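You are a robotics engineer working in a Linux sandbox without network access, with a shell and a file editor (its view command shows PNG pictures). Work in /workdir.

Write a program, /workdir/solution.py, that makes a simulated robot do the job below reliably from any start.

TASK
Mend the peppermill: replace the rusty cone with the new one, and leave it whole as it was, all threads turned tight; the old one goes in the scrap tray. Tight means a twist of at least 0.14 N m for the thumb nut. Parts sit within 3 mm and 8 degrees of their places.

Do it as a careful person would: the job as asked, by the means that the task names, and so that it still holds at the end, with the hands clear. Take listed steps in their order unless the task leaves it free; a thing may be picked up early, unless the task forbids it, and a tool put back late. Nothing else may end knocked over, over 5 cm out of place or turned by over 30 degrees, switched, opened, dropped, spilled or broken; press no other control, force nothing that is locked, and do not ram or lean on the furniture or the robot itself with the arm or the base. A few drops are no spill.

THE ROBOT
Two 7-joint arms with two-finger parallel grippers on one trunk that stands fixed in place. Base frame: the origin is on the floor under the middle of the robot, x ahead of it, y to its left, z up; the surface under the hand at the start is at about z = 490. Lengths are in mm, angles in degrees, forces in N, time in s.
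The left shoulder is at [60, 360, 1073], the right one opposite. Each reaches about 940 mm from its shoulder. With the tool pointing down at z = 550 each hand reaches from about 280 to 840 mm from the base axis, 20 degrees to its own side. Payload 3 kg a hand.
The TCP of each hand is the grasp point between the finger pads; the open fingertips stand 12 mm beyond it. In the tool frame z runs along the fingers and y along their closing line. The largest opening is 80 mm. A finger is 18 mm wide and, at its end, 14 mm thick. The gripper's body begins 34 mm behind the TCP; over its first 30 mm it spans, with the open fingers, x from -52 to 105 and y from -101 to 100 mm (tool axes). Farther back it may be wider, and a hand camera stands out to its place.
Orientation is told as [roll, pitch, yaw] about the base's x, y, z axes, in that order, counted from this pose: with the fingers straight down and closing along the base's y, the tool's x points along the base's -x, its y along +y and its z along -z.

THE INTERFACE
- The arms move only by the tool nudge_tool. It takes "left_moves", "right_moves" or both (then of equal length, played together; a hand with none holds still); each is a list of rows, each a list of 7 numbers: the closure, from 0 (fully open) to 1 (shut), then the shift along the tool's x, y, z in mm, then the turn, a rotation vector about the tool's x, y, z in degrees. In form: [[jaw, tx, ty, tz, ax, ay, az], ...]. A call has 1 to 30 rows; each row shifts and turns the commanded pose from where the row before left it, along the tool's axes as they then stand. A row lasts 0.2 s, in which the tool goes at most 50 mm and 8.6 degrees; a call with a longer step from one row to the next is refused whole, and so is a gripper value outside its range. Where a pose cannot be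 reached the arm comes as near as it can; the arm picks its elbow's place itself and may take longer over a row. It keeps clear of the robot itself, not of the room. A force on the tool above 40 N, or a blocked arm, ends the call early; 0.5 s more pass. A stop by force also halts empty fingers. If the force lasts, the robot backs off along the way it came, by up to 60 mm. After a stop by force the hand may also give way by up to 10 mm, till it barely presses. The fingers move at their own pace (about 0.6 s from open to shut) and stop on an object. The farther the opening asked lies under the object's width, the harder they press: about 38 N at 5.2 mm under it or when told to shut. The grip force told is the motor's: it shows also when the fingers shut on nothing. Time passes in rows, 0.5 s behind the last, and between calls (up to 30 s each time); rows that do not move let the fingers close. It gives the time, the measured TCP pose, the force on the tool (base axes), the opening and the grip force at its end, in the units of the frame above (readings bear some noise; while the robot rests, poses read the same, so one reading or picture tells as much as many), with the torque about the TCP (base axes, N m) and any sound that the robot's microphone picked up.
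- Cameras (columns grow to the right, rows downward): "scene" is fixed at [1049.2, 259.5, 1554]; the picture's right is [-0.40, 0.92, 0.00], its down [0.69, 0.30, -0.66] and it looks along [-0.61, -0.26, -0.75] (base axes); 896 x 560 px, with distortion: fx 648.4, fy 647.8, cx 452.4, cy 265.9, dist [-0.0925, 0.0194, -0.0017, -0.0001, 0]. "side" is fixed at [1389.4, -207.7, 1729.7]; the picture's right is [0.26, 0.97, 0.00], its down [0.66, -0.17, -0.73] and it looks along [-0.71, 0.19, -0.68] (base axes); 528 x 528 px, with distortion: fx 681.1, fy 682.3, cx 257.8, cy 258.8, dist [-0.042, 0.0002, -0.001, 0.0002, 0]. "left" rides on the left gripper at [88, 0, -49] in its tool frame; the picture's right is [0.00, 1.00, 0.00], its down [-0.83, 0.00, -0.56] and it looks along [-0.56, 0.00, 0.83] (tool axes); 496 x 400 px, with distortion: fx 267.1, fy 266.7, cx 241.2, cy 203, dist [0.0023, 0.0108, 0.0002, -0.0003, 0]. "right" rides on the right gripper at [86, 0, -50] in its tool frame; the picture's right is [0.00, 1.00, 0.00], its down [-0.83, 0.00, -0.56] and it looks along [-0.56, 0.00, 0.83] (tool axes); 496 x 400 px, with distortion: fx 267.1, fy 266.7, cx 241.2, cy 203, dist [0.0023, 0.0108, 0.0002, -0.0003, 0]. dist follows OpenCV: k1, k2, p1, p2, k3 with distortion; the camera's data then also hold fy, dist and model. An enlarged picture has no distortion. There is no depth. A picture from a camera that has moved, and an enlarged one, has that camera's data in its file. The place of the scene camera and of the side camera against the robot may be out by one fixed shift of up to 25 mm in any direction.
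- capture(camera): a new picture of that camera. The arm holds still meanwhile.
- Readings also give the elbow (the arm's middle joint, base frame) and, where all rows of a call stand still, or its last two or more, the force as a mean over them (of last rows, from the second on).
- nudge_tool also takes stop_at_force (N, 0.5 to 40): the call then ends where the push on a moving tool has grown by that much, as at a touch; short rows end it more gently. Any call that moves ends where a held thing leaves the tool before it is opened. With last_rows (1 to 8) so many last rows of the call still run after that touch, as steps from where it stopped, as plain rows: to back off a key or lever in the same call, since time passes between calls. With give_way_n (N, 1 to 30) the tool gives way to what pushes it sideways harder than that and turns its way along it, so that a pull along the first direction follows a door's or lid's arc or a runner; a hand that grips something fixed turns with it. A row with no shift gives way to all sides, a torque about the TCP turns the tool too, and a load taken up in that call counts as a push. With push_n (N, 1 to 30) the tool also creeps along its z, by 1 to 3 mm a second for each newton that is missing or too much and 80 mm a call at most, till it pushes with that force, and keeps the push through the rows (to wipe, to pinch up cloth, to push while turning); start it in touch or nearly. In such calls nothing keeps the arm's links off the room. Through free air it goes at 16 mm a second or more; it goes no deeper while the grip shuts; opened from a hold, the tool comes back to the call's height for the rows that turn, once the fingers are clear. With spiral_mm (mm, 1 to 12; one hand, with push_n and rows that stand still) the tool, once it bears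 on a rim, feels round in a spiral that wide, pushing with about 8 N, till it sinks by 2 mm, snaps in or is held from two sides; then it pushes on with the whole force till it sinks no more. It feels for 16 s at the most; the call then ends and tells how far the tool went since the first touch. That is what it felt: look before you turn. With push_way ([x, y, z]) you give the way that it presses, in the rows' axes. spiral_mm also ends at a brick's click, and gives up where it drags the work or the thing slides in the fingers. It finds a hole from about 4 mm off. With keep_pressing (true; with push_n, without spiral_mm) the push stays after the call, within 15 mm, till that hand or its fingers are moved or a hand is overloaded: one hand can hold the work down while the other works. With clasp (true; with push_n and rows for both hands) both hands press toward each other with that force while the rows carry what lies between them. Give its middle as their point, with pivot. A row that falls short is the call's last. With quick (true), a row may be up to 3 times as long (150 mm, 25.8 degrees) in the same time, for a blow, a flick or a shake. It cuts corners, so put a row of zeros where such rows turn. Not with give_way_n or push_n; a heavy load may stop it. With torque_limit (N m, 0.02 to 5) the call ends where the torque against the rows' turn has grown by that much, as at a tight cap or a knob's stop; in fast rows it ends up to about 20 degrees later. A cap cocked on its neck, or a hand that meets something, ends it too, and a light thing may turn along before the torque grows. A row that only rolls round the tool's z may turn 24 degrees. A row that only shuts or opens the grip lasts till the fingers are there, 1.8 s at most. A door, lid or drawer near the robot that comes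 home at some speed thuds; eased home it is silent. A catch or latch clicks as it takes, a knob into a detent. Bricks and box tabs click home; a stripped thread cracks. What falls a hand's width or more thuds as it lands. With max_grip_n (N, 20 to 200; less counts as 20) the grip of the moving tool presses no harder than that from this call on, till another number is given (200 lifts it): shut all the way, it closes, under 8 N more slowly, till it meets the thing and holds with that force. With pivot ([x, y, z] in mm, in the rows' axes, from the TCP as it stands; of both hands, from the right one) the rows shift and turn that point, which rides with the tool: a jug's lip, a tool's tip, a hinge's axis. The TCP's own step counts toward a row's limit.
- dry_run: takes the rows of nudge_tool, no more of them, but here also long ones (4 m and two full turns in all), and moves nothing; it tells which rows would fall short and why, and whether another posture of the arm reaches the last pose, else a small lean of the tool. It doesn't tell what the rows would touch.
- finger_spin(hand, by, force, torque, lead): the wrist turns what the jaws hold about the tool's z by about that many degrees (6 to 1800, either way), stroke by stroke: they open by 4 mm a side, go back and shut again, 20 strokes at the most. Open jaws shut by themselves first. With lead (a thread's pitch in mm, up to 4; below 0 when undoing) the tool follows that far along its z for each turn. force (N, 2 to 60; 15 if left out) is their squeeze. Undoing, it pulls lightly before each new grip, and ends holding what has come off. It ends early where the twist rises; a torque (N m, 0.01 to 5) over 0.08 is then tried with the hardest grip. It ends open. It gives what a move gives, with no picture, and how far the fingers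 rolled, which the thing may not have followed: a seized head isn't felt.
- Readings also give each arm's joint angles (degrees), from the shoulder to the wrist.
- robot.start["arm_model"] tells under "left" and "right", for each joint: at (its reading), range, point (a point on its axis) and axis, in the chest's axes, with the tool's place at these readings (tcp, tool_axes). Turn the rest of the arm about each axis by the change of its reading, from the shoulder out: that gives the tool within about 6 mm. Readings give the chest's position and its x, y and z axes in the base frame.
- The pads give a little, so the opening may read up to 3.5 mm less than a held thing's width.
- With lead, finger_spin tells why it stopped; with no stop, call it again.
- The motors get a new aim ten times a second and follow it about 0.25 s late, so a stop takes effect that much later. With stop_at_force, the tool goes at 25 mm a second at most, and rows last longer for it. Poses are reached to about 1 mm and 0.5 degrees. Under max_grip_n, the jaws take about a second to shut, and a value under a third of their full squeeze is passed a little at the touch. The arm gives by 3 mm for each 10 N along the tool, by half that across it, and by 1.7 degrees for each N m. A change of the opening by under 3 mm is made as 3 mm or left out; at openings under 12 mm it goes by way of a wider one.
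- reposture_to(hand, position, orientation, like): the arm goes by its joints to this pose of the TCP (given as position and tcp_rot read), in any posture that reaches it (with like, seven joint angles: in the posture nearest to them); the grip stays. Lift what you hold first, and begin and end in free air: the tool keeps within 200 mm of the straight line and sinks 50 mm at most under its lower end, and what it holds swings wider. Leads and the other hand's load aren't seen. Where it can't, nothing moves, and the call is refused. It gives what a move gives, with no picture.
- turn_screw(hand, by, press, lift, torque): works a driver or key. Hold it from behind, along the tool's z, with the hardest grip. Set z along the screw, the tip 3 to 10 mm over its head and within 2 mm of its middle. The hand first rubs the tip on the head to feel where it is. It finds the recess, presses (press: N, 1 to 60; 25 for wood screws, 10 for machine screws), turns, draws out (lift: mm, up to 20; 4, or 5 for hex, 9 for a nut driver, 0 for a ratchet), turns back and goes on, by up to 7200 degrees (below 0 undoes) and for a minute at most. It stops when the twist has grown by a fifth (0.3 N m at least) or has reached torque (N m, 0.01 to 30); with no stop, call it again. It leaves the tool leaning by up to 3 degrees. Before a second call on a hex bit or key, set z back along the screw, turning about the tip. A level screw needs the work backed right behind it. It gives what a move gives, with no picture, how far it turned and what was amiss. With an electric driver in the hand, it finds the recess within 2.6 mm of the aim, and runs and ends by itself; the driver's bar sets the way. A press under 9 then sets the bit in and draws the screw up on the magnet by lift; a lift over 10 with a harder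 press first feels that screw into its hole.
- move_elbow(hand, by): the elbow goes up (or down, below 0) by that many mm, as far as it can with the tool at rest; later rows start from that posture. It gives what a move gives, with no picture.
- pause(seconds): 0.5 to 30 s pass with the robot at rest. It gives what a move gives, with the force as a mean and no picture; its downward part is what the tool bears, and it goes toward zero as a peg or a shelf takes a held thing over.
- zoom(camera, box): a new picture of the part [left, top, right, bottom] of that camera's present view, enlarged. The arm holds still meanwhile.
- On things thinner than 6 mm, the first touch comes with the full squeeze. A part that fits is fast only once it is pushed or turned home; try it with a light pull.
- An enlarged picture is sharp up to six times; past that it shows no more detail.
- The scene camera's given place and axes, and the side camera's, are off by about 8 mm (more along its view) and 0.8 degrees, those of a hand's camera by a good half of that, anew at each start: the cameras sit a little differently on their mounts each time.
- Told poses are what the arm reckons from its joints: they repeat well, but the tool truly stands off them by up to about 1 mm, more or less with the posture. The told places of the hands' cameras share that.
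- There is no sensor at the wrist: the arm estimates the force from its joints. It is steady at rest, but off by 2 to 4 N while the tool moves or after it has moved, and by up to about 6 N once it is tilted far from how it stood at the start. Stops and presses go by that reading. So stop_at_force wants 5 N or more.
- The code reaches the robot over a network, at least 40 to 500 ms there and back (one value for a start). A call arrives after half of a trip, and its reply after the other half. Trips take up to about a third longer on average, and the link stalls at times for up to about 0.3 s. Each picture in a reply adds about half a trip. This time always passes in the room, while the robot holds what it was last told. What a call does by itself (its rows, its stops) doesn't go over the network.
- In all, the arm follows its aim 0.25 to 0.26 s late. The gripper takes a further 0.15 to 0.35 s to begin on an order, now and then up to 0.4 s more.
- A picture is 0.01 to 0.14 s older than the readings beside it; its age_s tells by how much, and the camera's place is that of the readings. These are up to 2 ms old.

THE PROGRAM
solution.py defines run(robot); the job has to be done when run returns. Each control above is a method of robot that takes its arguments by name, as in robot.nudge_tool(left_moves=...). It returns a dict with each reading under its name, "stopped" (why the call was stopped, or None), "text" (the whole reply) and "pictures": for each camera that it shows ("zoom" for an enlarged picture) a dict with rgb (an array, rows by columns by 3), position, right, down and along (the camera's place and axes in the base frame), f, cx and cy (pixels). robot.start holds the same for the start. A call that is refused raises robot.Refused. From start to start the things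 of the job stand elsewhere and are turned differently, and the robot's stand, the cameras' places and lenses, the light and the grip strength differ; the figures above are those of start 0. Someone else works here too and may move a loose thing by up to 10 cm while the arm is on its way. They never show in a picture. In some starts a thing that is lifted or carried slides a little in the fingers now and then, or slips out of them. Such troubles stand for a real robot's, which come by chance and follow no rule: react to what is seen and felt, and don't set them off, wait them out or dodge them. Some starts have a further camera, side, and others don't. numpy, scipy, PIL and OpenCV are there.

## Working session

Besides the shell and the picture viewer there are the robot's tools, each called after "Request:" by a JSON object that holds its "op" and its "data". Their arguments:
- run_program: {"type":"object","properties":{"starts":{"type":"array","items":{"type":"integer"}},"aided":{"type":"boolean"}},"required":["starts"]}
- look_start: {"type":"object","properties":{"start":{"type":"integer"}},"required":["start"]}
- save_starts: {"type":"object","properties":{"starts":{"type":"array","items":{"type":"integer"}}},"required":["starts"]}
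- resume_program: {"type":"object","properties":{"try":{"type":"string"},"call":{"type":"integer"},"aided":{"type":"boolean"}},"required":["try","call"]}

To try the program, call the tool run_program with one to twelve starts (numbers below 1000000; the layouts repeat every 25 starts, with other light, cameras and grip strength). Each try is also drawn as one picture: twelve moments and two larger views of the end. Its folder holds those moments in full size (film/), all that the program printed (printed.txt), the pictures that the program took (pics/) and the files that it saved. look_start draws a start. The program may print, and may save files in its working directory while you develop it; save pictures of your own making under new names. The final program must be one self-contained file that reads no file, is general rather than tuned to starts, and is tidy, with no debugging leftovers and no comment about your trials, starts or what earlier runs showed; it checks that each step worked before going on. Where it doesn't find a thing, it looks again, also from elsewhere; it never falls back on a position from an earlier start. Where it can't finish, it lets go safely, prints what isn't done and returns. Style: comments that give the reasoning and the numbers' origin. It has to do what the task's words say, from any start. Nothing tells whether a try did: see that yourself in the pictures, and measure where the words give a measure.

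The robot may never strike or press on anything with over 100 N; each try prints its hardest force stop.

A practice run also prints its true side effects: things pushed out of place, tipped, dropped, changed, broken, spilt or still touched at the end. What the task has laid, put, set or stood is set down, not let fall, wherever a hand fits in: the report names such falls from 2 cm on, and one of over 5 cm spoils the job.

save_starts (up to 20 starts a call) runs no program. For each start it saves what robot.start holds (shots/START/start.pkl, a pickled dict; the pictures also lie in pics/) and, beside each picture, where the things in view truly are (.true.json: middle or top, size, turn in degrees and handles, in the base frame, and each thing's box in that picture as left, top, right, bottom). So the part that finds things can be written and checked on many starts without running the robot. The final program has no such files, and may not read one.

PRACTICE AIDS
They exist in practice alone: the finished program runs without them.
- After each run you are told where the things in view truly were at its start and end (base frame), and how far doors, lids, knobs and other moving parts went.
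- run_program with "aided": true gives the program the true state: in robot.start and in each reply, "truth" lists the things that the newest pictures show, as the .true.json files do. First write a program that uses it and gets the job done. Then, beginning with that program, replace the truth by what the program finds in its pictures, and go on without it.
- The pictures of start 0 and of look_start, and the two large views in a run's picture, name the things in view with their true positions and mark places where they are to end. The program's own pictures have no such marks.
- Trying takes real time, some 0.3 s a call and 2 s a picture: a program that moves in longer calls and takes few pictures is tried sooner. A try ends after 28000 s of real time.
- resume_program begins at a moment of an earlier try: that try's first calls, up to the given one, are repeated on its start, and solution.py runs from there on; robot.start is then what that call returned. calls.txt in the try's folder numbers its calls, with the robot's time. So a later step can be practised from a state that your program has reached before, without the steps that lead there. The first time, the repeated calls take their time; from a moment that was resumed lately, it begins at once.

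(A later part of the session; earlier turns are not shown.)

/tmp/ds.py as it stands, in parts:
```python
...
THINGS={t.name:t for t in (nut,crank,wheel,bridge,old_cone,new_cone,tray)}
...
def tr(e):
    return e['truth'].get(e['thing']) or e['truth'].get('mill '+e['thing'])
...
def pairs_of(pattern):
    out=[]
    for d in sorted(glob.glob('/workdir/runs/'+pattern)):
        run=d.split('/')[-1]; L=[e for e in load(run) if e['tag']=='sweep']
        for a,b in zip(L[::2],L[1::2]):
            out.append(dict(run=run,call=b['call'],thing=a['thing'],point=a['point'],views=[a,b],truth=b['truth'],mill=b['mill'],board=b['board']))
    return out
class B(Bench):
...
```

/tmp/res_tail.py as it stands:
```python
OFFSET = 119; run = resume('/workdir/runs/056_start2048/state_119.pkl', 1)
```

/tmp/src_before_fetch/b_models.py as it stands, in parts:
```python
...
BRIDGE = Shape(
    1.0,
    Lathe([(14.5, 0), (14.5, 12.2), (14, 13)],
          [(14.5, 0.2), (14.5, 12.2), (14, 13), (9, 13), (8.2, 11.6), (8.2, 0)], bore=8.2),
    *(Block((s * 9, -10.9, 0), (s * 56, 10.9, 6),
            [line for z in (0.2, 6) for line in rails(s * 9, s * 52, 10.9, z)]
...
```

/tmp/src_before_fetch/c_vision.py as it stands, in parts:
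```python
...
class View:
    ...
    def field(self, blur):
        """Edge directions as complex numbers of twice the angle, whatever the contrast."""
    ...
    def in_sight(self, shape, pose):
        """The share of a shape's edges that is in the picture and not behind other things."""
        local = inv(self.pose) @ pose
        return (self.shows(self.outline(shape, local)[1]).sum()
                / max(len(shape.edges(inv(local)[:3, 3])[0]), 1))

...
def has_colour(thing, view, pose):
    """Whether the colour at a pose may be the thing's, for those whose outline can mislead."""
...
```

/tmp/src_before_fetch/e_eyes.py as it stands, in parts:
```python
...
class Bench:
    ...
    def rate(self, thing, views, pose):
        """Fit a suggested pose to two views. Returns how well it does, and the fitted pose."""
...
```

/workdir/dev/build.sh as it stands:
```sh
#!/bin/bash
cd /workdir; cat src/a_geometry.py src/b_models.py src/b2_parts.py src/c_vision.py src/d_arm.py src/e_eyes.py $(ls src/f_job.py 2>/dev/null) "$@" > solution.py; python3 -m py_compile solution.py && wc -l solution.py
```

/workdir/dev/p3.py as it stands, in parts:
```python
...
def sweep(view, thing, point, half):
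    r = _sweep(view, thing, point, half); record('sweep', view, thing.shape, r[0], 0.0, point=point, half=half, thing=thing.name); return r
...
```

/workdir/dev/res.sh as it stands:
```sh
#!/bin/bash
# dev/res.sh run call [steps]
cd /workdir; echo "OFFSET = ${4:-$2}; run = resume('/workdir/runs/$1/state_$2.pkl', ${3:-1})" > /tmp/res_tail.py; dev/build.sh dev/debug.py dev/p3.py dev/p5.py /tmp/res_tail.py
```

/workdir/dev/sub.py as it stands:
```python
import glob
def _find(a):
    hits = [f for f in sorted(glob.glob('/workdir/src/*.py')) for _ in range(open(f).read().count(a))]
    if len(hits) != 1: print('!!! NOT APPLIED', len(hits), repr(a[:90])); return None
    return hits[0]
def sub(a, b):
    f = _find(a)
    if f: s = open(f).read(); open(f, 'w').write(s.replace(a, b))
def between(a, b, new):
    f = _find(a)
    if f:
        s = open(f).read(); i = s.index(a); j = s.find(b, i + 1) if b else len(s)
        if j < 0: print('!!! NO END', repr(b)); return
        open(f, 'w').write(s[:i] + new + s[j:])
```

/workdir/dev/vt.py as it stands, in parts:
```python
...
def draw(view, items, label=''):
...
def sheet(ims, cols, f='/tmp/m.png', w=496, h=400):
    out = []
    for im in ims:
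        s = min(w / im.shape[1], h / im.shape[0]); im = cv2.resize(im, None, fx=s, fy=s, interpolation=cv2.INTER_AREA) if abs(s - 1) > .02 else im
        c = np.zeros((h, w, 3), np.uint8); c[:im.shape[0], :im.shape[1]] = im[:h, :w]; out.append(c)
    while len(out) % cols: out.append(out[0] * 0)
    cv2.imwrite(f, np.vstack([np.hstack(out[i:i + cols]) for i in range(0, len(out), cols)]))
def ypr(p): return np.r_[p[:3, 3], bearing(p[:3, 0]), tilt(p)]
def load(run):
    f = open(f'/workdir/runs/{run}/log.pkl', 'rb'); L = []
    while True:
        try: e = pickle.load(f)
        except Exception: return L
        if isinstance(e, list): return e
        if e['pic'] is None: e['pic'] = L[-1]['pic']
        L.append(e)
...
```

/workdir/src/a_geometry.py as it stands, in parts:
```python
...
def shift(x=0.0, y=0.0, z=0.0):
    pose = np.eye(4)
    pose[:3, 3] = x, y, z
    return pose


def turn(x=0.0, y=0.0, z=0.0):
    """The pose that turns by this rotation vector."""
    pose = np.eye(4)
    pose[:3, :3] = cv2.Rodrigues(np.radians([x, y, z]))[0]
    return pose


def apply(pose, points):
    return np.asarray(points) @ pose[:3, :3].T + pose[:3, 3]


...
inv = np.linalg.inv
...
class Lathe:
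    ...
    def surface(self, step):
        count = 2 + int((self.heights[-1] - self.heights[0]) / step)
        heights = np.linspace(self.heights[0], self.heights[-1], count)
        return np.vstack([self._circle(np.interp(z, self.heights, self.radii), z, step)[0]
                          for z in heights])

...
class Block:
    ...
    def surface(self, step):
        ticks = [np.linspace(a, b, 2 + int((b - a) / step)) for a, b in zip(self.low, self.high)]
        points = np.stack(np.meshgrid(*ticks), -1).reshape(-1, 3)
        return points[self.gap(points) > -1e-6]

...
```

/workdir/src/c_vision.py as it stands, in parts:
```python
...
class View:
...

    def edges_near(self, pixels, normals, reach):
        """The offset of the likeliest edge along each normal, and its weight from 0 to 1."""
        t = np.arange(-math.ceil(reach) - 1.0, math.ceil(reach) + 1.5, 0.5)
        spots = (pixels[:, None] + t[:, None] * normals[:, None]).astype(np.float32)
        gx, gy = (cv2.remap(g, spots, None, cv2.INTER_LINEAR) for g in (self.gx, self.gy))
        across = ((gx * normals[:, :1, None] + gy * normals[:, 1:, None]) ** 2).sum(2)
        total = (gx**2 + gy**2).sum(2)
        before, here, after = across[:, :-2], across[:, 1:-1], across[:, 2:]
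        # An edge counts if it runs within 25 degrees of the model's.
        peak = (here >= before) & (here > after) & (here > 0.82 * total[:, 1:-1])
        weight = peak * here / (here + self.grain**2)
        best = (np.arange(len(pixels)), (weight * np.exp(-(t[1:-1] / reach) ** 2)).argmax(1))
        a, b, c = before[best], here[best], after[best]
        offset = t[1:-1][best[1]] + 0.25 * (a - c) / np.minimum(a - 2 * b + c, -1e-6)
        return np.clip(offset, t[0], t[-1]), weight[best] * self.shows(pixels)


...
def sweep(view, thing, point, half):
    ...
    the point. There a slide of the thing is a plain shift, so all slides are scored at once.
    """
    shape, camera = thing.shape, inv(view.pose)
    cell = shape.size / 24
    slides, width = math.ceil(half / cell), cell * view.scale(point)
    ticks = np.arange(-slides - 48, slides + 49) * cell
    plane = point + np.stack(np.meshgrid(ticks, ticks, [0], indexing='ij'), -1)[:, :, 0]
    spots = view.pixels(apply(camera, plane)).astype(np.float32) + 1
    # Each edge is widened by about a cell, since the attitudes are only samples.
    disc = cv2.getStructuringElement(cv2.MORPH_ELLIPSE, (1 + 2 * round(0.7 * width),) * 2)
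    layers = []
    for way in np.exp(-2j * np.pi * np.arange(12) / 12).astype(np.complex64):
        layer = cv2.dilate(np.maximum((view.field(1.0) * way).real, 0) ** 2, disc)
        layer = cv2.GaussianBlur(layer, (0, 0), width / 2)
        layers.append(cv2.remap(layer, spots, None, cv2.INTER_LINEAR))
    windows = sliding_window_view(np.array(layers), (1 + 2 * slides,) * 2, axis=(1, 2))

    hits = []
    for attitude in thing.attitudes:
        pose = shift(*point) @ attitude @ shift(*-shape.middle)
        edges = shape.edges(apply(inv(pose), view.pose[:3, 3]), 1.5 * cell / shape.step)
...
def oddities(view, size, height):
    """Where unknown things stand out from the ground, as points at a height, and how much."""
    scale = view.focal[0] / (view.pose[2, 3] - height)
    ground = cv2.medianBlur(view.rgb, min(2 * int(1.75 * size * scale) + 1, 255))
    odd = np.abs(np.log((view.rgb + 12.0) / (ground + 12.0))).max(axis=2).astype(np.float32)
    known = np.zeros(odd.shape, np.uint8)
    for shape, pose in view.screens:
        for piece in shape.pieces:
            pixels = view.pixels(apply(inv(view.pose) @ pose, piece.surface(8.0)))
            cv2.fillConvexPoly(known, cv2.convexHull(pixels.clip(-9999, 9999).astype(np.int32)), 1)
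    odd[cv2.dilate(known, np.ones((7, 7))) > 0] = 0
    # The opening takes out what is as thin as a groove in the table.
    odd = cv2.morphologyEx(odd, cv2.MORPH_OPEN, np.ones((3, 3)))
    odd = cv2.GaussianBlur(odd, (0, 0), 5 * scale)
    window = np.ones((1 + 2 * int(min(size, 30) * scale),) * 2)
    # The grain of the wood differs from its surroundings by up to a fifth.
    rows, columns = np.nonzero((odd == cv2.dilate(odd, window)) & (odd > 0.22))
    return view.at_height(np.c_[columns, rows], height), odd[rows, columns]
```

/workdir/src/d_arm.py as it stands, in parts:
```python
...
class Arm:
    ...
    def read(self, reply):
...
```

```bash
cd /workdir; grep -v "RESID\|SWIVEL" runs/059_start2048/log.txt | cut -c1-150 | sed -n '/DO turn_over/,/DO find_lost/p'; dev/res.sh 045_start194 269 1
```

```text
134|291 DO turn_over thumb nut
135|294  N13  [595.0, 0.1, 1000.4] [-0.3, 0.1, 90.1] F [-0.3, -0.8, -0.8] Tz 0.04 o 26.0 43.8 J [61, 23, -31, 102, 14, 59, 116] 
136|298  N15  [595.4, -0.1, 1000.0] [-56.9, 89.8, 33.2] F [-1.0, -1.4, -3.6] Tz 0.02 o 26.0 44.2 J [30, 25, -13, 118, 107, 84, 37] 
137|298 SEE tight NUT 0.91 [594.96 7.99 999.15 y-0.1 t89.4]
137|298 SEE see_hold NUT 0.90 [594.95 7.96 999.11 y-0.1 t89.4] 0.2s
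137|298 HOLD thumb nut [  -0.69    0.82    6.37 -120.16   -0.62  179.61] -> [  -0.69    0.57    6.41 -120.18   -0.69  179.46]
138|303  R19  [595.1, -38.2, 999.6] [89.4, -0.2, -0.5] F [4.1, -1.1, -1.4] Tz 0.26 o 40.0 0.1 J [20, 23, -8, 120, 103, 84, -54] 
139|305  R9 {'stop_at_force': 7.0} [595.6, -2.6, 999.3] [89.4, -0.2, -0.5] F [3.4, -2.6, -2.1] Tz 0.26 o 40.0 0.0 J [22, 24, -6, 118, 105, 80, -54] 
140|306  R1  [595.6, -2.7, 999.6] [89.4, -0.2, -0.5] F [4.2, -2.1, 0.1] Tz 0.37 o 26.4 43.9 J [22, 24, -6, 118, 105, 80, -54] 
141|308  N1  [595.1, -0.1, 1000.7] [165.1, 89.8, -104.9] F [-1.3, -0.2, -3.1] Tz 0.0 o 39.8 0.1 J [30, 25, -13, 118, 108, 84, 37] 
142|314  N30  [594.5, 430.4, 1099.8] [-0.4, 0.0, 0.1] F [-0.2, -0.2, 2.7] Tz 0.13 o 39.8 0.1 J [20, -3, -27, 117, -1, 65, -6] 
142|314 STEP unload
143|316  N1  [594.6, 430.3, 1099.7] [-0.4, 0.0, 0.1] F [-0.2, -0.1, 2.7] Tz 0.14 o 53.9 0.0 J [20, -3, -27, 117, -1, 65, -6] 
144|318  N12  [399.6, 560.6, 1110.5] [-0.1, 0.2, 0.1] F [1.0, -0.7, 0.4] Tz 0.07 o 53.9 0.1 J [11, -36, -35, 140, -21, 71, -12] 
145|322  R15  [595.5, -0.1, 999.6] [0.2, 0.2, -0.1] F [0.8, -1.2, -0.9] Tz -0.06 o 26.4 44.1 J [54, 22, -23, 101, 10, 59, 28] 
145|322 STEP unload
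145|322 DO set_on_table thumb nut
145|322 FOOTING 0
146|325  R12  [604.6, 106.2, 833.9] [-0.1, -0.2, 0.0] F [0.1, -1.5, -1.0] Tz 0.08 o 26.4 44.0 J [54, 48, -17, 85, 16, 50, 32] 
147|328  R9 {'stop_at_force': 6.0} [605.1, 106.0, 793.8] [-0.1, -0.2, 0.0] F [1.1, -1.4, -0.6] Tz 0.15 o 26.4 43.9 J [53, 52, -16, 83, 16, 47, 32] 
148|330  R7 {'stop_at_force': 6.0} [605.1, 106.3, 783.3] [-0.1, -0.2, 0.0] F [0.4, -0.8, 0.3] Tz 0.0 o 26.4 44.1 J [53, 53, -15, 83, 17, 46, 32] 
148|330 CONTACT -inf
149|331  R1  [605.0, 106.3, 784.2] [-0.1, -0.2, 0.0] F [0.5, -1.2, -0.2] Tz -0.01 o 40.5 0.0 J [53, 53, -15, 83, 17, 46, 32] 
150|332  R5  [605.1, 105.9, 838.9] [-0.1, -0.2, 0.0] F [0.7, -2.2, -2.2] Tz -0.19 o 40.5 0.1 J [54, 48, -18, 84, 16, 50, 32] 
151|333  R1  [605.1, 105.9, 839.0] [-0.1, -0.2, 0.0] F [0.7, -2.2, -2.2] Tz -0.19 o 54.3 0.0 J [54, 48, -18, 84, 16, 50, 32] 
152|340  R30  [399.8, -560.1, 1205.0] [0.1, -0.2, 0.0] F [1.3, -0.4, -1.4] Tz -0.09 o 54.3 0.1 J [33, -48, -44, 126, -31, 92, 0] 
153|341  R2  [399.8, -559.5, 1205.2] [-0.1, -0.1, 0.0] F [1.0, -0.5, -1.3] Tz -0.09 o 54.3 0.0 J [33, -48, -44, 126, -31, 92, 0] 
153|341 DO pick_up thumb nut
153|341 DO find_lost thumb nut
2273 solution.py
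```

Request:
{"op": "resume_program", "data": {"try": "045_start194", "call": 269, "aided": true}}

```text
start 194: the program ran to its end; ended at 2695 s after 350 calls; force stops 0; side effects: mill bridge was dropped, not set down; mill cone was dropped, not set down; picture: runs/060_start194/film.png
truly, at the start (base frame, mm): peppermill middle [715.0, 42.0, 866.0], turned -79.0 degrees; new cone middle [719.0, 216.0, 806.0], turned -85.0 degrees; mill bridge middle [720.0, 43.0, 908.0], turned -79.0 degrees; setting wheel middle [720.0, 43.0, 921.0], turned -79.0 degrees; mill crank middle [727.0, 4.0, 946.0], turned -79.0 degrees; thumb nut middle [720.0, 43.0, 951.0], turned -79.0 degrees; rusty cone middle [720.0, 43.0, 894.0], turned -79.0 degrees; scrap tray top [700.0, -122.0, 788.0], turned -80.0 degrees; scrap tray middle [700.0, -122.0, 795.0], turned -80.0 degrees
truly, at the end (base frame, mm): peppermill middle [715.0, 42.0, 866.0], turned -79.0 degrees; new cone middle [720.0, 43.0, 894.0], turned -85.0 degrees; mill bridge middle [631.0, -54.0, 790.0], turned -105.0 degrees; setting wheel middle [528.0, -5.0, 775.0], turned -78.0 degrees; mill crank middle [489.0, 146.0, 789.0], turned -167.0 degrees; thumb nut middle [544.0, 75.0, 781.0], turned 175.0 degrees; rusty cone middle [676.0, -127.0, 810.0], turned -79.0 degrees; scrap tray top [700.0, -122.0, 788.0], turned -80.0 degrees
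Trying again: the bridge slipped out of the fingers.
Trying again: the arm fell short of its goal.
Stopped the bridge was not found
```

```bash
cd /workdir; grep -v "RESID" runs/060_start194/log.txt | cut -c1-175 | head -110
```

```text
269|0 STEP put_on bridge
269|0 DO pick_up bridge
269|0 PLAN proper_grasp none 0.0
269|0 PLAN makeshift_grasp ok 8.1
270|690  N19  [629.1, -77.8, 853.6] [-3.3, 19.4, -100.6] F [0.1, -2.1, -1.7] Tz 0.02 o 35.1 0.1 J [31, 55, 16, 66, -29, 76, -47] 
270|690 SWIVEL 17 lean 20 slack 42 left
271|690 SEE see_close BRIDGE 0.69 [637.65 -16.19 797.85 y80.2 t175.9] 0.4s
271|690 GRASP bridge [637.65 -16.19 797.85 y80.2 t175.9] tool [630.2  -59.1  800.76 -99.72  19.66  -3.89] askew 164 truth [637.0, -16.0, 791.0] tilt 176 off [0.8 0.2 0.4]
272|692  N4  [628.1, -68.2, 827.3] [0.6, 20.0, -99.5] F [-1.1, -2.1, -2.1] Tz -0.05 o 35.1 0.0 J [30, 54, 17, 73, -33, 69, -43] 
273|694  N7 {'stop_at_force': 7.0} [629.6, -58.8, 800.3] [0.6, 20.0, -99.5] F [0.2, -2.4, -1.1] Tz 0.11 o 35.1 0.0 J [29, 56, 16, 74, -34, 66, -42] 
274|695  N2  [629.6, -59.0, 800.7] [0.6, 20.0, -99.5] F [0.3, -2.4, -1.1] Tz 0.12 o 35.1 0.2 J [29, 56, 16, 74, -34, 66, -42] 
275|696  N1  [629.4, -59.0, 800.6] [0.6, 20.0, -99.5] F [-0.2, -2.4, -1.0] Tz 0.12 o 21.6 41.9 J [29, 56, 16, 74, -34, 66, -42] 
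276|698  N7 {'stop_at_force': 10.0} [628.2, -68.2, 827.5] [0.4, 19.9, -99.6] F [-0.4, -1.7, -3.3] Tz -0.09 o 21.6 42.4 J [30, 54, 16, 73, -33, 69, -43] 
277|698 SEE tight BRIDGE 0.33 [636.64 -25.14 824.46 y79.4 t177.3]
277|698 SEE see_hold BRIDGE 0.72 [635.77 -24.75 815.35 y80.5 t172.7] 0.4s
277|698 HOLD bridge [  36.02    0.07   31.44  179.87   15.97 -179.95] -> [  30.72    0.09   39.34 -179.61   27.18  179.75]
277|698 DO set_on_table bridge
277|698 DO turn_over bridge
278|700  N13  [628.3, -68.8, 960.9] [0.4, 20.0, -99.6] F [-0.1, -1.5, -2.3] Tz -0.06 o 0.0 32.6 J [30, 44, 18, 70, -30, 81, -47] ['stopped in row 4 (left hand): the held thing
278|700 SETBACK the bridge slipped out of the fingers
278|700 DO pick_up bridge
278|700 DO find_lost bridge
279|702  N1  [628.3, -69.1, 961.2] [0.4, 20.0, -99.6] F [0.0, -1.4, -2.2] Tz -0.08 o 39.9 0.1 J [30, 44, 18, 70, -30, 81, -47] 
279|702 DO search bridge
280|706  N19  [636.3, -25.3, 1084.2] [0.3, 0.1, -33.8] F [-0.2, -2.0, -0.8] Tz 0.01 o 39.9 0.1 J [23, 27, 14, 80, -7, 74, 4] 
280|706 SWIVEL 7 lean 0 slack 75 left
282|709  N11  [642.4, -10.9, 1037.2] [0.0, -0.2, -62.6] F [-0.6, -1.1, -1.4] Tz 0.07 o 39.9 0.0 J [18, 28, 18, 86, -9, 67, -25] 
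282|709 SWIVEL 9 lean 0 slack 92 left
284|715  N22  [642.6, -10.9, 1037.5] [-0.2, 0.0, 57.5] F [-0.3, -1.6, -1.9] Tz -0.05 o 39.9 0.0 J [32, 27, 0, 86, 0, 67, 90] 
284|715 SWIVEL 0 lean 0 slack 92 left
285|715 LYING bridge at [642. -11. 792.] score 0.00 [699.14 -78.98 810.40 y0.5 t110.1] gap -2.2 truth [631.0, -54.0, 790.0] tilt 180 off [ 67.4 -18.9  18.2] 19s
286|734  N15  [631.6, -55.7, 1037.8] [0.0, 0.0, -35.8] F [-1.4, -0.8, -1.8] Tz -0.16 o 39.9 0.0 J [25, 31, 15, 80, -8, 70, 4] 
286|734 SWIVEL 9 lean 0 slack 76 left
288|740  N22  [631.3, -55.5, 1037.4] [0.1, 0.0, -156.0] F [0.2, -1.9, -1.2] Tz 0.12 o 39.9 0.0 J [12, 34, 33, 80, -19, 71, -110] 
288|740 SWIVEL 21 lean 0 slack 76 left
289|740 LYING bridge at [632. -56. 792.] score 0.36 [678.34 -70.69 819.20 y8.6 t76.6] gap 0.0 truth [631.0, -54.0, 790.0] tilt 180 off [ 48.4 -22.9  30.7] 23s
290|761  N19  [678.8, -76.4, 1037.3] [-0.2, -0.1, -35.2] F [-0.8, -1.9, -0.8] Tz -0.04 o 39.9 0.1 J [28, 44, 12, 59, -8, 78, 3] 
290|761 SWIVEL 10 lean 0 slack 27 left
292|766  N22  [679.6, -77.3, 1037.2] [0.1, 0.2, -155.0] F [-0.4, -0.4, -2.4] Tz 0.05 o 39.9 0.0 J [19, 46, 29, 58, -21, 79, -111] 
292|766 SWIVEL 24 lean 0 slack 27 left
293|766 LYING bridge at [679. -77. 821.] score 0.00 [719.51 -165.59 805.78 y0.2 t115.4] gap -4.9 truth [631.0, -54.0, 790.0] tilt 180 off [  87.6 -105.8   13. ] 26s
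294|791  N22  [580.5, 65.1, 1037.1] [0.0, -0.2, -29.7] F [0.2, -2.1, -1.5] Tz -0.07 o 39.9 0.1 J [14, 11, 17, 110, -4, 59, 2] 
294|791 SWIVEL 4 lean 0 slack 180 left
296|796  N22  [580.3, 65.4, 1037.3] [0.0, 0.0, -149.6] F [-1.1, -0.5, -1.3] Tz -0.09 o 39.9 0.1 J [4, 11, 26, 110, -6, 60, -116] 
296|796 SWIVEL 6 lean 0 slack 180 left
297|796 LYING bridge at [580.  65. 792.] score 0.15 [501.52 139.61 800.32 y12.2 t103.1] gap -2.9 truth [631.0, -54.0, 790.0] tilt 180 off [-128.   187.5    8.8] 28s
298|821  N18  [635.9, 65.1, 1037.4] [0.0, -0.1, -57.1] F [-0.3, -0.5, -1.6] Tz -0.09 o 39.9 0.0 J [14, 19, 15, 98, -6, 63, -26] 
298|821 SWIVEL 6 lean 0 slack 133 left
300|826  N19  [635.6, 64.4, 1037.4] [-0.1, 0.1, 62.7] F [0.2, -0.9, -0.8] Tz -0.03 o 39.9 0.1 J [26, 19, 1, 98, 0, 63, 90] 
300|826 SWIVEL 1 lean 0 slack 133 left
301|826 LYING bridge at [636.  65. 792.] score 0.00 [668.50 6.08 815.44 y102.0 t90.0] gap -19.4 truth [631.0, -54.0, 790.0] tilt 180 off [43.9 61.4 25.4] 23s
302|845  N15  [696.5, 8.4, 1037.5] [-0.1, 0.1, -28.8] F [-0.6, -1.4, -0.8] Tz -0.11 o 39.9 0.0 J [19, 36, 14, 73, -8, 72, 4] 
302|845 SWIVEL 9 lean 0 slack 56 left
304|849  N19  [696.5, 8.0, 1037.6] [0.0, 0.2, -149.1] F [-1.0, -0.2, -1.4] Tz -0.14 o 39.9 0.1 J [7, 39, 32, 73, -20, 74, -110] 
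304|849 SWIVEL 22 lean 0 slack 56 left
305|849 LYING bridge at [696.   8. 896.] score 0.00 [688.40 -30.89 867.38 y30.0 t67.2] gap -4.0 truth [631.0, -54.0, 790.0] tilt 180 off [59.9 17.7 79.9] 27s
306|874  N22  [684.8, 66.8, 1037.8] [0.3, -0.1, -25.0] F [0.7, -2.4, -2.3] Tz -0.14 o 39.9 0.0 J [15, 27, 13, 86, -6, 67, 4] 
306|874 SWIVEL 7 lean 0 slack 92 left
308|880  N22  [684.9, 67.3, 1037.6] [0.0, 0.0, -145.1] F [-1.4, -2.1, -0.8] Tz 0.01 o 39.9 0.1 J [1, 30, 30, 86, -16, 69, -111] 
308|880 SWIVEL 17 lean 0 slack 92 left
309|880 LYING bridge at [685.  67. 896.] score 0.00 [685.91 -30.72 876.48 y-3.1 t121.9] gap -4.5 truth [631.0, -54.0, 790.0] tilt 180 off [54.1 28.7 83.1] 26s
310|903  N21  [720.2, 43.3, 1037.3] [-0.2, 0.0, -25.5] F [-0.9, -1.3, -0.8] Tz -0.23 o 39.9 0.1 J [18, 36, 11, 71, -6, 73, 3] 
310|903 SWIVEL 7 lean 0 slack 52 left
312|909  N22  [719.9, 44.0, 1037.2] [0.0, -0.2, -145.7] F [-0.7, -2.1, -0.5] Tz -0.13 o 39.9 0.1 J [5, 40, 31, 71, -20, 75, -111] 
312|909 SWIVEL 22 lean 0 slack 52 left
313|909 LYING bridge at [720.  43. 948.] score 0.00 [673.81 19.87 933.99 y107.4 t33.3] gap 8.4 truth [631.0, -54.0, 790.0] tilt 180 off [ 45.1  76.6 149.4] 26s
314|931  N17  [713.9, -50.4, 1037.6] [-0.1, -0.2, -62.0] F [0.2, -0.7, -1.6] Tz -0.13 o 39.9 0.0 J [24, 50, 17, 50, -13, 82, -26] 
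314|931 SWIVEL 16 lean 0 slack 12 left
316|936  N22  [714.4, -50.5, 1037.5] [-0.2, 0.0, 57.9] F [-1.1, -0.6, -0.8] Tz 0.07 o 39.9 0.1 J [32, 49, 0, 50, 0, 81, 90] 
316|936 SWIVEL 0 lean 0 slack 12 left
317|936 LYING bridge at [ 842. -130.  792.] score 0.00 [771.24 -158.37 795.88 y22.3 t56.0] gap -2.4 truth [631.0, -54.0, 790.0] tilt 180 off [ 140.9 -109.7    9.5] 23s
318|956  N15  [676.8, -104.1, 1037.7] [0.0, 0.0, -36.6] F [-1.4, -1.2, -0.7] Tz -0.16 o 39.9 0.1 J [30, 49, 13, 50, -10, 82, 4] 
318|956 SWIVEL 12 lean 0 slack 13 left
320|961  N22  [677.1, -103.9, 1037.5] [-0.1, -0.2, -156.6] F [0.0, -2.4, -2.3] Tz -0.02 o 39.9 0.1 J [23, 52, 28, 48, -22, 84, -112] 
320|961 SWIVEL 27 lean 0 slack 13 left
321|961 LYING bridge at [ 701. -122.  802.] score 0.00 [712.11 -173.12 793.49 y10.0 t119.0] gap -6.9 truth [631.0, -54.0, 790.0] tilt 180 off [  80.1 -113.5    0.3] 23s
322|982  N20  [752.8, 20.4, 1037.7] [-0.3, 0.0, -25.9] F [-1.4, -2.3, -1.2] Tz -0.1 o 39.9 0.1 J [22, 49, 9, 50, -6, 82, 2] 
322|982 SWIVEL 8 lean 0 slack 13 left
324|988  N22  [753.2, 20.8, 1037.5] [0.0, 0.3, -146.0] F [-1.4, -1.0, -1.6] Tz -0.04 o 39.9 0.2 J [13, 51, 28, 50, -22, 83, -113] 
324|988 SWIVEL 26 lean 0 slack 13 left
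325|988 LYING bridge at [755.  20. 896.] score 0.29 [699.75 -43.38 868.78 y83.0 t113.4] gap 0.7 truth [631.0, -54.0, 790.0] tilt 180 off [66.3 16.1 76.2] 24s
326|1007  N10  [635.7, -25.7, 1084.2] [0.1, 0.1, -163.7] F [-0.2, -0.3, -1.2] Tz -0.24 o 39.9 0.1 J [7, 30, 36, 80, -18, 75, -120] 
326|1007 SWIVEL 20 lean 0 slack 75 left
328|1012  N20  [687.8, -88.4, 1037.1] [0.0, -0.1, -65.7] F [-0.1, -2.1, -0.1] Tz 0.14 o 39.9 0.1 J [27, 50, 18, 50, -13, 82, -26] 
328|1012 SWIVEL 16 lean 0 slack 14 left
330|1018  N22  [687.6, -89.4, 1037.5] [0.0, 0.0, 54.5] F [-1.2, -0.7, -0.5] Tz -0.03 o 39.9 0.1 J [36, 49, 0, 50, 0, 82, 90] 
330|1018 SWIVEL 0 lean 0 slack 14 left
331|1018 LYING bridge at [ 772. -149.  792.] score 0.00 [698.76 -174.01 798.09 y10.1 t119.6] gap -5.1 truth [631.0, -54.0, 790.0] tilt 180 off [  66.8 -114.4    4.9] 20s
332|1037  N12  [578.1, 212.5, 1037.4] [-0.2, -0.1, -15.9] F [-1.0, -0.9, -2.2] Tz -0.12 o 39.9 0.1 J [11, 0, 5, 123, 0, 56, 0] 
332|1037 SWIVEL 0 lean 0 slack 236 left
334|1042  N19  [578.2, 212.7, 1037.5] [-0.1, -0.3, -135.8] F [-0.3, -0.8, -2.4] Tz -0.02 o 39.9 0.1 J [10, 1, 5, 123, 0, 57, -120] 
334|1042 SWIVEL 0 lean 0 slack 236 left
335|1042 LYING bridge at [578. 213. 792.] score 0.00 [631.57 250.23 804.11 y10.8 t87.3] gap -0.7 truth [631.0, -54.0, 790.0] tilt 180 off [  1.7 297.8  14.4] 23s
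336|1062  N14  [744.0, 79.1, 1036.8] [0.1, 0.0, -52.6] F [-1.8, -0.2, -1.3] Tz -0.04 o 39.9 0.1 J [22, 38, 0, 68, 0, 74, -30] 
336|1062 SWIVEL 0 lean 0 slack 44 left
338|1068  N22  [743.5, 78.3, 1038.0] [-0.2, 0.1, 67.7] F [-1.5, -1.5, -1.0] Tz 0.05 o 39.9 0.1 J [34, 39, -17, 68, 11, 74, 85] 
338|1068 SWIVEL 13 lean 0 slack 44 left
339|1068 LYING bridge at [744.  79. 896.] score 0.00 [712.60 99.12 861.22 y8.6 t152.6] gap -17.8 truth [631.0, -54.0, 790.0] tilt 180 off [ 81.6 156.1  65.4] 24s
340|1089  N18  [636.2, 225.0, 1084.2] [-0.2, 0.1, -13.3] F [-0.3, -1.5, -1.1] Tz -0.08 o 39.9 0.1 J [27, 7, -14, 108, 2, 66, -2] 
340|1089 SWIVEL 2 lean 0 slack 169 left
342|1092  N11  [790.0, 258.7, 1037.6] [-0.1, -0.1, -8.1] F [-1.5, -0.1, -1.6] Tz 0.02 o 39.9 0.1 J [17, 38, -14, 69, 9, 74, -4] 
342|1092 SWIVEL 10 lean 0 slack 47 left
344|1097  N21  [790.0, 258.8, 1037.7] [0.1, 0.0, -128.0] F [-1.5, -2.1, -1.5] Tz -0.21 o 39.9 0.1 J [5, 37, 4, 69, -2, 73, -119] 
344|1097 SWIVEL 3 lean 0 slack 47 left
345|1097 LYING bridge at [790. 259. 792.] score 0.00 [774.09 274.56 775.04 y10.6 t88.0] gap -20.4 truth [631.0, -54.0, 790.0] tilt 180 off [144.2 322.2 -14.7] 19s
346|1116  N11  [635.9, 224.6, 1084.2] [0.0, -0.2, -143.2] F [-0.8, -0.4, -1.6] Tz -0.12 o 39.9 0.1 J [5, 7, 9, 108, -1, 66, -129] 
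346|1116 SWIVEL 1 lean 0 slack 169 left
348|1122  N24  [722.5, 268.7, 1037.1] [-0.1, 0.1, -7.9] F [-1.7, 0.3, -0.9] Tz -0.23 o 39.9 0.1 J [14, 23, -7, 92, 3, 65, -2] 
348|1122 SWIVEL 3 lean 0 slack 113 left
350|1127  N22  [722.6, 268.3, 1037.2] [0.1, 0.0, -127.8] F [-1.7, 0.3, -1.4] Tz -0.12 o 39.9 0.0 J [0, 23, 10, 92, -4, 65, -117] 
```

View /workdir/runs/060_start194/film.png

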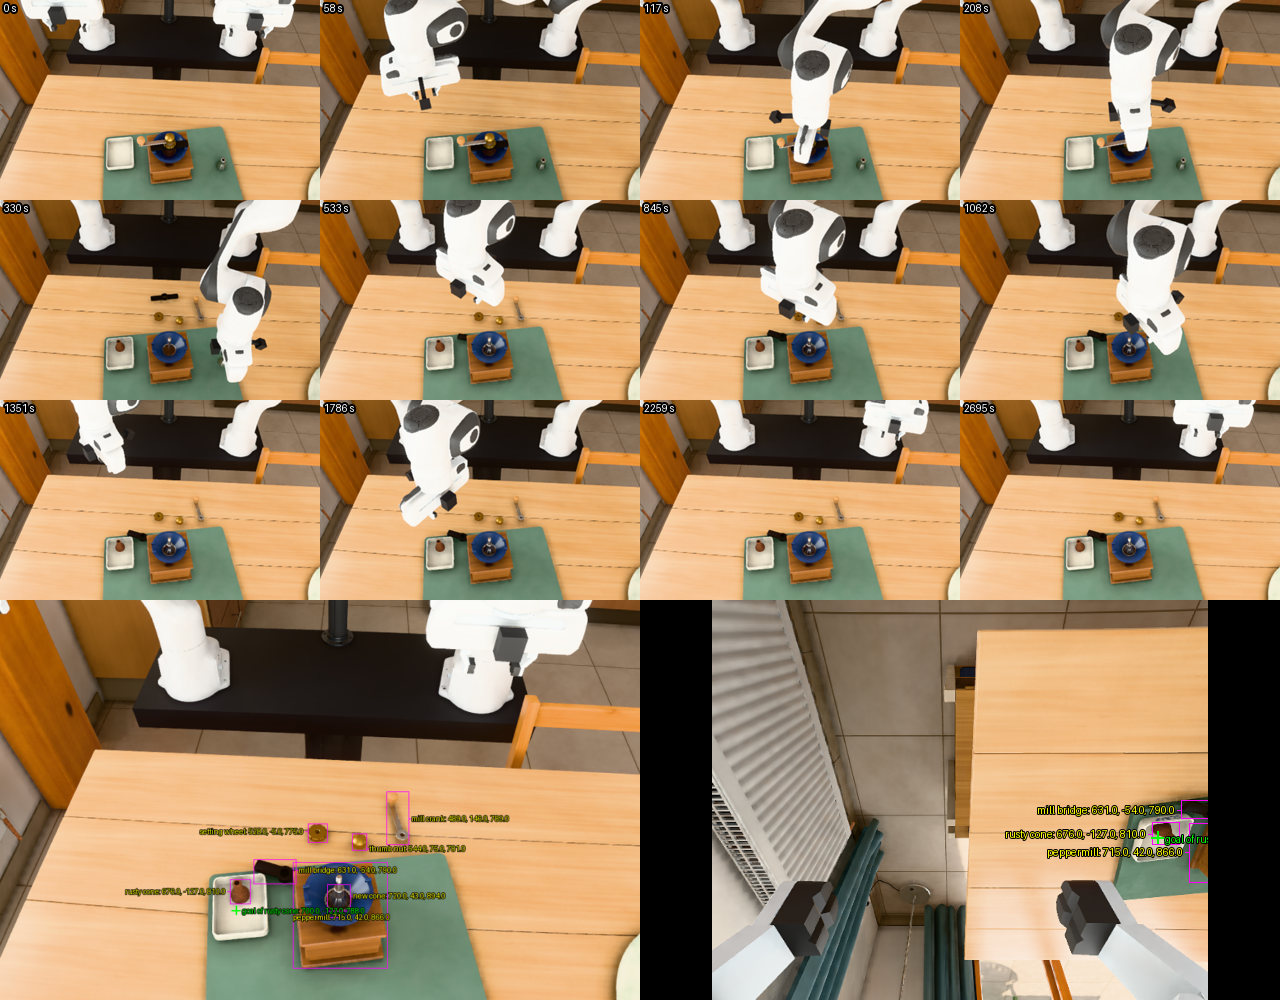

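```bash
cd /workdir; cat dev/vt.py; cat /tmp/ds.py; ls -la runs/060_start194/log.pkl; grep -n "def record" -A14 dev/debug.py
```

```text
import sys, json, glob, pickle, time
exec(''.join(open(f'/workdir/src/{n}.py').read() for n in ('a_geometry', 'b_models', 'b2_parts', 'c_vision', 'd_arm', 'e_eyes')))
np.set_printoptions(suppress=True, precision=2, linewidth=170)
def loadpic(run, n):
    f = glob.glob(f'/workdir/runs/{run}/pics/{n:03d}_*.png')[0]; j = json.load(open(f[:-4] + '.json'))
    j = j.get('camera', j) if not 'position' in j else j
    j['rgb'] = cv2.imread(f)[:, :, ::-1]; return j
def draw(view, items, label=''):
    im = view.rgb[:, :, ::-1].copy()
    for shape, pose in items:
        P, uv, n = view.outline(shape, inv(view.pose) @ pose)
        if not len(P): continue
        s = view.scale(apply(pose, shape.middle)); tol = 2 * max(0.15 * s, .5)
        off, w = view.edges_near(uv, n, max(.4 * s, 1.6))
        for u, o, ww in zip(uv, off, w):
            cv2.circle(im, tuple(np.round(u * 8).astype(int).clip(-9999, 9999).tolist()), 9, (0, 255, 0) if ww > .4 and abs(o) < tol else (0, 0, 255), -1, cv2.LINE_AA, 3)
    cv2.putText(im, label, (4, 16), 0, .5, (255, 0, 255), 2)
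    return im
def sheet(ims, cols, f='/tmp/m.png', w=496, h=400):
    out = []
    for im in ims:
        s = min(w / im.shape[1], h / im.shape[0]); im = cv2.resize(im, None, fx=s, fy=s, interpolation=cv2.INTER_AREA) if abs(s - 1) > .02 else im
        c = np.zeros((h, w, 3), np.uint8); c[:im.shape[0], :im.shape[1]] = im[:h, :w]; out.append(c)
    while len(out) % cols: out.append(out[0] * 0)
    cv2.imwrite(f, np.vstack([np.hstack(out[i:i + cols]) for i in range(0, len(out), cols)]))
def ypr(p): return np.r_[p[:3, 3], bearing(p[:3, 0]), tilt(p)]
def load(run):
    f = open(f'/workdir/runs/{run}/log.pkl', 'rb'); L = []
    while True:
        try: e = pickle.load(f)
        except Exception: return L
        if isinstance(e, list): return e
        if e['pic'] is None: e['pic'] = L[-1]['pic']
        L.append(e)
def mkview(e, screens=True):
    pic = dict(e['pic']); pic['rgb'] = cv2.imdecode(pic['rgb'], 1); v = View(pic, e['error'])
    if screens: v.screens = [(Shape(4.0, *finger_blocks(e['opening'])) if n == 'FINGERS' else globals()[n], p) for n, p in e['screens']]
    return v
def multifit(V, shape, pose, spread, reaches=(3, 2, 1.5, 1, .6, .4)):
    x, s = fit([(v, shape) for v in V], lambda x: [inv(v.pose) @ varied(pose, x) for v in V], spread, reaches)
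    return s, varied(pose, x)
def drops(pattern):
    out = []
    for d in sorted(glob.glob(f'/workdir/runs/{pattern}')):
        f = open(d + '/drops.pkl', 'rb')
        while True:
            try: e = pickle.load(f)
            except Exception: break
            e['run'] = d.split('/')[-1]; out.append(e)
    return out
exec(open('/workdir/dev/vt.py').read())
THINGS={t.name:t for t in (nut,crank,wheel,bridge,old_cone,new_cone,tray)}
def pairs():
    out=[]
    for e in drops('023_*'):
        out.append(dict(run=e['run'],thing=e['part'],point=e['point'],views=e['views'],truth=e['truth'],mill=e['mill'],board=e['board']))
    for d in sorted(glob.glob('/workdir/runs/022_*')):
        run=d.split('/')[-1]; L=[e for e in load(run) if e['tag']=='sweep']
        for a,b in zip(L[::2],L[1::2]):
            out.append(dict(run=run,thing=a['thing'],point=a['point'],views=[a,b],truth=b['truth'],mill=b['mill'],board=b['board']))
    return out
def tr(e):
    return e['truth'].get(e['thing']) or e['truth'].get('mill '+e['thing'])
def traypose(t): return shift(*t['centre'][:2],t['foot_top_z'][0])@turn(z=t['yaw'])
def pairs_of(pattern):
    out=[]
    for d in sorted(glob.glob('/workdir/runs/'+pattern)):
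        run=d.split('/')[-1]; L=[e for e in load(run) if e['tag']=='sweep']
        for a,b in zip(L[::2],L[1::2]):
            out.append(dict(run=run,call=b['call'],thing=a['thing'],point=a['point'],views=[a,b],truth=b['truth'],mill=b['mill'],board=b['board']))
    return out
class B(Bench):
    def __init__(s,e):
        s.mill,s.board=e['mill'],e['board']; s.stack={}; s.loose={}; s.held=None; s.V=[mkview(v) for v in e['views']]
        if e['thing']=='scrap tray':
            for v in s.V: v.grain=max(v.grain,8)
        s.scr=[sc for sc in s.V[0].screens[1:]]
    def things(s,but=()): return s.scr+[(BOARD,s.board)]
    def two_sides(s,*a): return [0,1]
    def travel(s,i): s.i=i
    def look(s,*a,**k): return s.V[s.i]
def crop(v,im,pt,r=45,out=400):
    u=v.pixels(apply(inv(v.pose),pt)); k=out/2/(r*v.scale(pt))
    return cv2.warpAffine(im,np.array([[k,0,out/2-k*u[0]],[0,k,out/2-k*u[1]]]),(out,out),flags=cv2.INTER_CUBIC)
-rw-r--r-- 1 agent agent 41258289 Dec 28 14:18 runs/060_start194/log.pkl
32:def record(tag, view, shape, pose, share, **kw):
33-    pic = None
34-    if STATE.get('lastview') != view.call: pic = dict(view.picture); pic['rgb'] = cv2.imencode('.png', pic['rgb'])[1]
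35-    STATE['lastview'] = view.call
36-    b = STATE.get('bench')
37-    pickle.dump(dict(tag=tag, call=view.call, pic=pic, error=view.error, shape=NAMES.get(id(shape), 'PADS'), pose=pose, share=share,
38-                    screens=[(NAMES.get(id(s), 'FINGERS'), p) for s, p in view.screens], tool=b.arm.pose.copy(), opening=b.arm.opening, truth=dict(STATE['truth']), mill=b.mill, board=b.board, **kw), PK); PK.flush()
39-_locate = locate
40-def locate(view, shape, poses, *a, **kw):
41-    import sys
42-    t = _time.time(); share, pose = _locate(view, shape, poses, *a, **kw); who = sys._getframe(1).f_code.co_name
43-    say('SEE', who, NAMES.get(id(shape), 'PADS'), '%.2f' % share, _p(pose), '%.1fs' % (_time.time() - t)); record(who, view, shape, pose, share)
44-    return share, pose
45-_binit = Bench.__init__
46-def _bi(s, robot): _binit(s, robot); STATE['bench'] = s
```

```bash
cd /workdir; cat > /tmp/b1.py <<'E'
exec(open('/tmp/ds.py').read())
P=pairs_of('060_start194'); print(len(P))
pickle.dump(P[:3],open('/tmp/p060.pkl','wb'))
e=P[1]; print(e['call'],e['point'],tr(e))
b=B(e); t=tr(e)
pose=shift(*t['centre'])@turn(z=t['yaw'])@turn(x=180)@shift(*-BRIDGE.middle)
ims=[]
for v in b.V:
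    ims.append(v.rgb[:,:,::-1].copy()); ims.append(draw(v,[(BRIDGE,pose)])); print(v.grain,v.in_sight(BRIDGE,pose),has_colour(bridge,v,pose))
print(b.rate(bridge,b.V,pose)[0], b.rate(bridge,b.V[::-1],pose)[0])
for v in b.V: print([ypr(p).round(0).tolist() for p in sweep(v,bridge,e['point'],BRIDGE.size+18)])
sheet(ims,2)
E
python3 /tmp/b1.py
```

```text
69
289 [631.93 -55.66 792.41] {'name': 'mill bridge', 'centre': [631.0, -54.0, 790.0], 'size': [112.0, 28.0, 13.0], 'yaw': -105.0, 'tilt': 180, 'foot_top_z': [784.0, 797.0]}
3.909974694252014 1.0 True
4.073925614356995 0.9861660079051383 True
0.614253750091579 0.6093641637293374
[[696.0, -76.0, 792.0, 6.0, 90.0], [702.0, -84.0, 792.0, 6.0, 90.0], [693.0, -76.0, 792.0, 12.0, 90.0], [697.0, -84.0, 792.0, 6.0, 90.0], [692.0, -79.0, 789.0, 6.0, 63.0], [698.0, -86.0, 792.0, 12.0, 90.0], [698.0, -83.0, 795.0, 6.0, 117.0], [695.0, -79.0, 789.0, 12.0, 60.0], [702.0, -83.0, 796.0, 12.0, 119.0], [696.0, -76.0, 789.0, 18.0, 63.0], [667.0, 19.0, 798.0, 102.0, 148.0], [604.0, -28.0, 792.0, 96.0, 90.0]]
[[695.0, -86.0, 792.0, 12.0, 90.0], [686.0, -76.0, 792.0, 12.0, 90.0], [686.0, -76.0, 792.0, 12.0, 90.0], [691.0, -86.0, 792.0, 12.0, 90.0], [686.0, -76.0, 792.0, 12.0, 90.0], [706.0, -84.0, 792.0, 0.0, 90.0], [696.0, -83.0, 795.0, 6.0, 117.0], [695.0, -83.0, 796.0, 12.0, 119.0], [673.0, -78.0, 792.0, 0.0, 90.0], [650.0, -129.0, 792.0, 96.0, 90.0], [694.0, -79.0, 789.0, 12.0, 61.0], [645.0, -123.0, 796.0, 102.0, 119.0]]
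```

View /tmp/m.png

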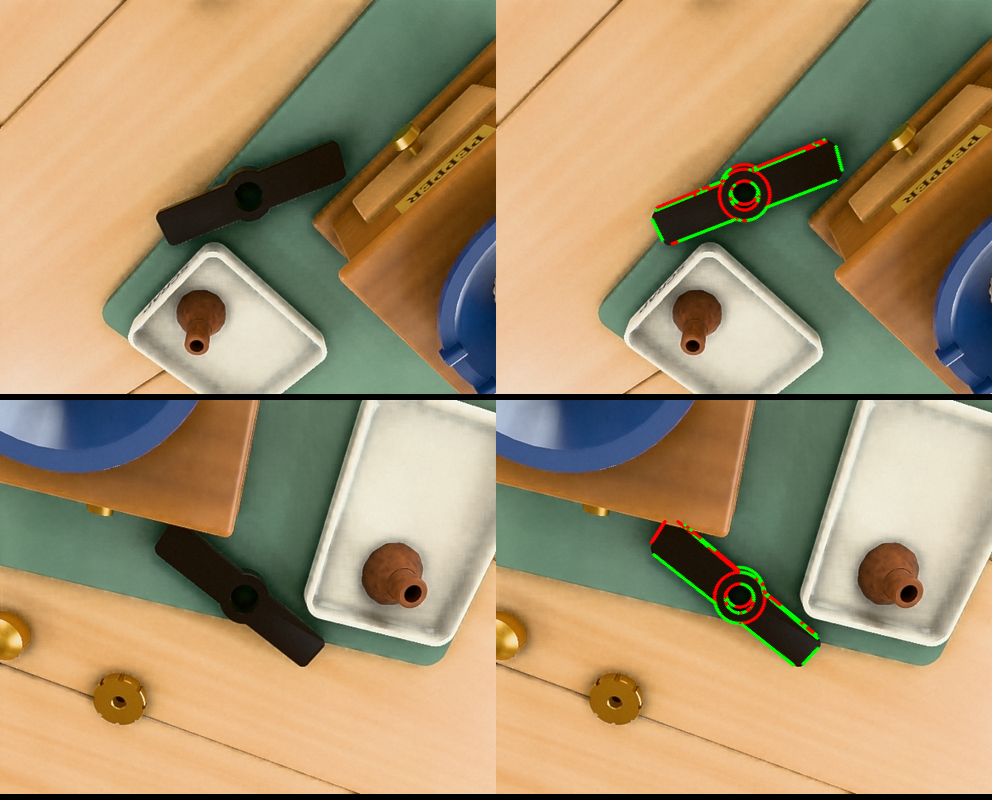

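```bash
cd /workdir; rm -rf /tmp/src_before_mask; cp -r src /tmp/src_before_mask; cat > /tmp/ed.py <<'E'
exec(open('/workdir/dev/sub.py').read())
sub('''    def edges_near(self, pixels, normals, reach):
''','''    def silhouettes(self):
        """For each known thing, the pixels that it covers, with a margin of three."""
        for shape, pose in self.screens:
            mask = np.zeros(self.rgb.shape[:2], np.uint8)
            for piece in shape.pieces:
                pixels = self.pixels(apply(inv(self.pose) @ pose, piece.surface(8.0)))
                cv2.fillConvexPoly(mask, cv2.convexHull(pixels.clip(-9999, 9999).astype('int32')), 1)
            yield cv2.dilate(mask, np.ones((7, 7))) > 0

    def edges_near(self, pixels, normals, reach):
''')
between('''    known = np.zeros(odd.shape, np.uint8)
''','''    # The opening takes out what''','''    for mask in view.silhouettes():
        odd[mask] = 0
''')
sub('''    # Each edge is widened by about a cell, since the attitudes are only samples.
''','''    # Known things, such as the tray's rim, would crowd it out; only the one it may lie on stays in.
    column, row = view.pixels(apply(camera, point)).clip(0, view.limit).astype(int)
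    known = np.any([mask & ~mask[row, column] for mask in view.silhouettes()], axis=0)
    directions = view.field(1.0) * ~np.pad(known, 1)
    # Each edge is widened by about a cell, since the attitudes are only samples.
''')
sub("np.maximum((view.field(1.0) * way).real, 0) ** 2","np.maximum((directions * way).real, 0) ** 2")
E
python3 /tmp/ed.py; awk 'length>100{print FILENAME": "FNR}' src/*.py
cat > /tmp/b2.py <<'E'
exec(open('/tmp/ds.py').read())
import sys, os
os.environ['OMP_NUM_THREADS']='1'; cv2.setNumThreads(1)
if not os.path.exists('/tmp/ds_all.pkl'):
    P=[]
    for pat in ('060_*','058_*','056_*','055_*','053_*','052_*','04[3-9]_*'):
        for d in sorted(glob.glob('/workdir/runs/'+pat)):
            if not os.path.exists(d+'/log.pkl'): continue
            for e in pairs_of(d.split('/')[-1]):
                t=tr(e)
                if t and np.linalg.norm((np.array(t['centre'])-e['point'])[:2])<THINGS[e['thing']].shape.size+15: P.append(e)
    pickle.dump(P,open('/tmp/ds_all.pkl','wb'))
P=pickle.load(open('/tmp/ds_all.pkl','rb'))
import collections; print(len(P),collections.Counter(e['thing'] for e in P))
E
time python3 /tmp/b2.py
```

```text
src/c_vision.py: 90
231 Counter({'new cone': 84, 'scrap tray': 37, 'bridge': 35, 'crank': 31, 'setting wheel': 23, 'thumb nut': 16, 'rusty cone': 5})
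real	0m3.503s
user	0m1.077s
sys	0m0.758s
```

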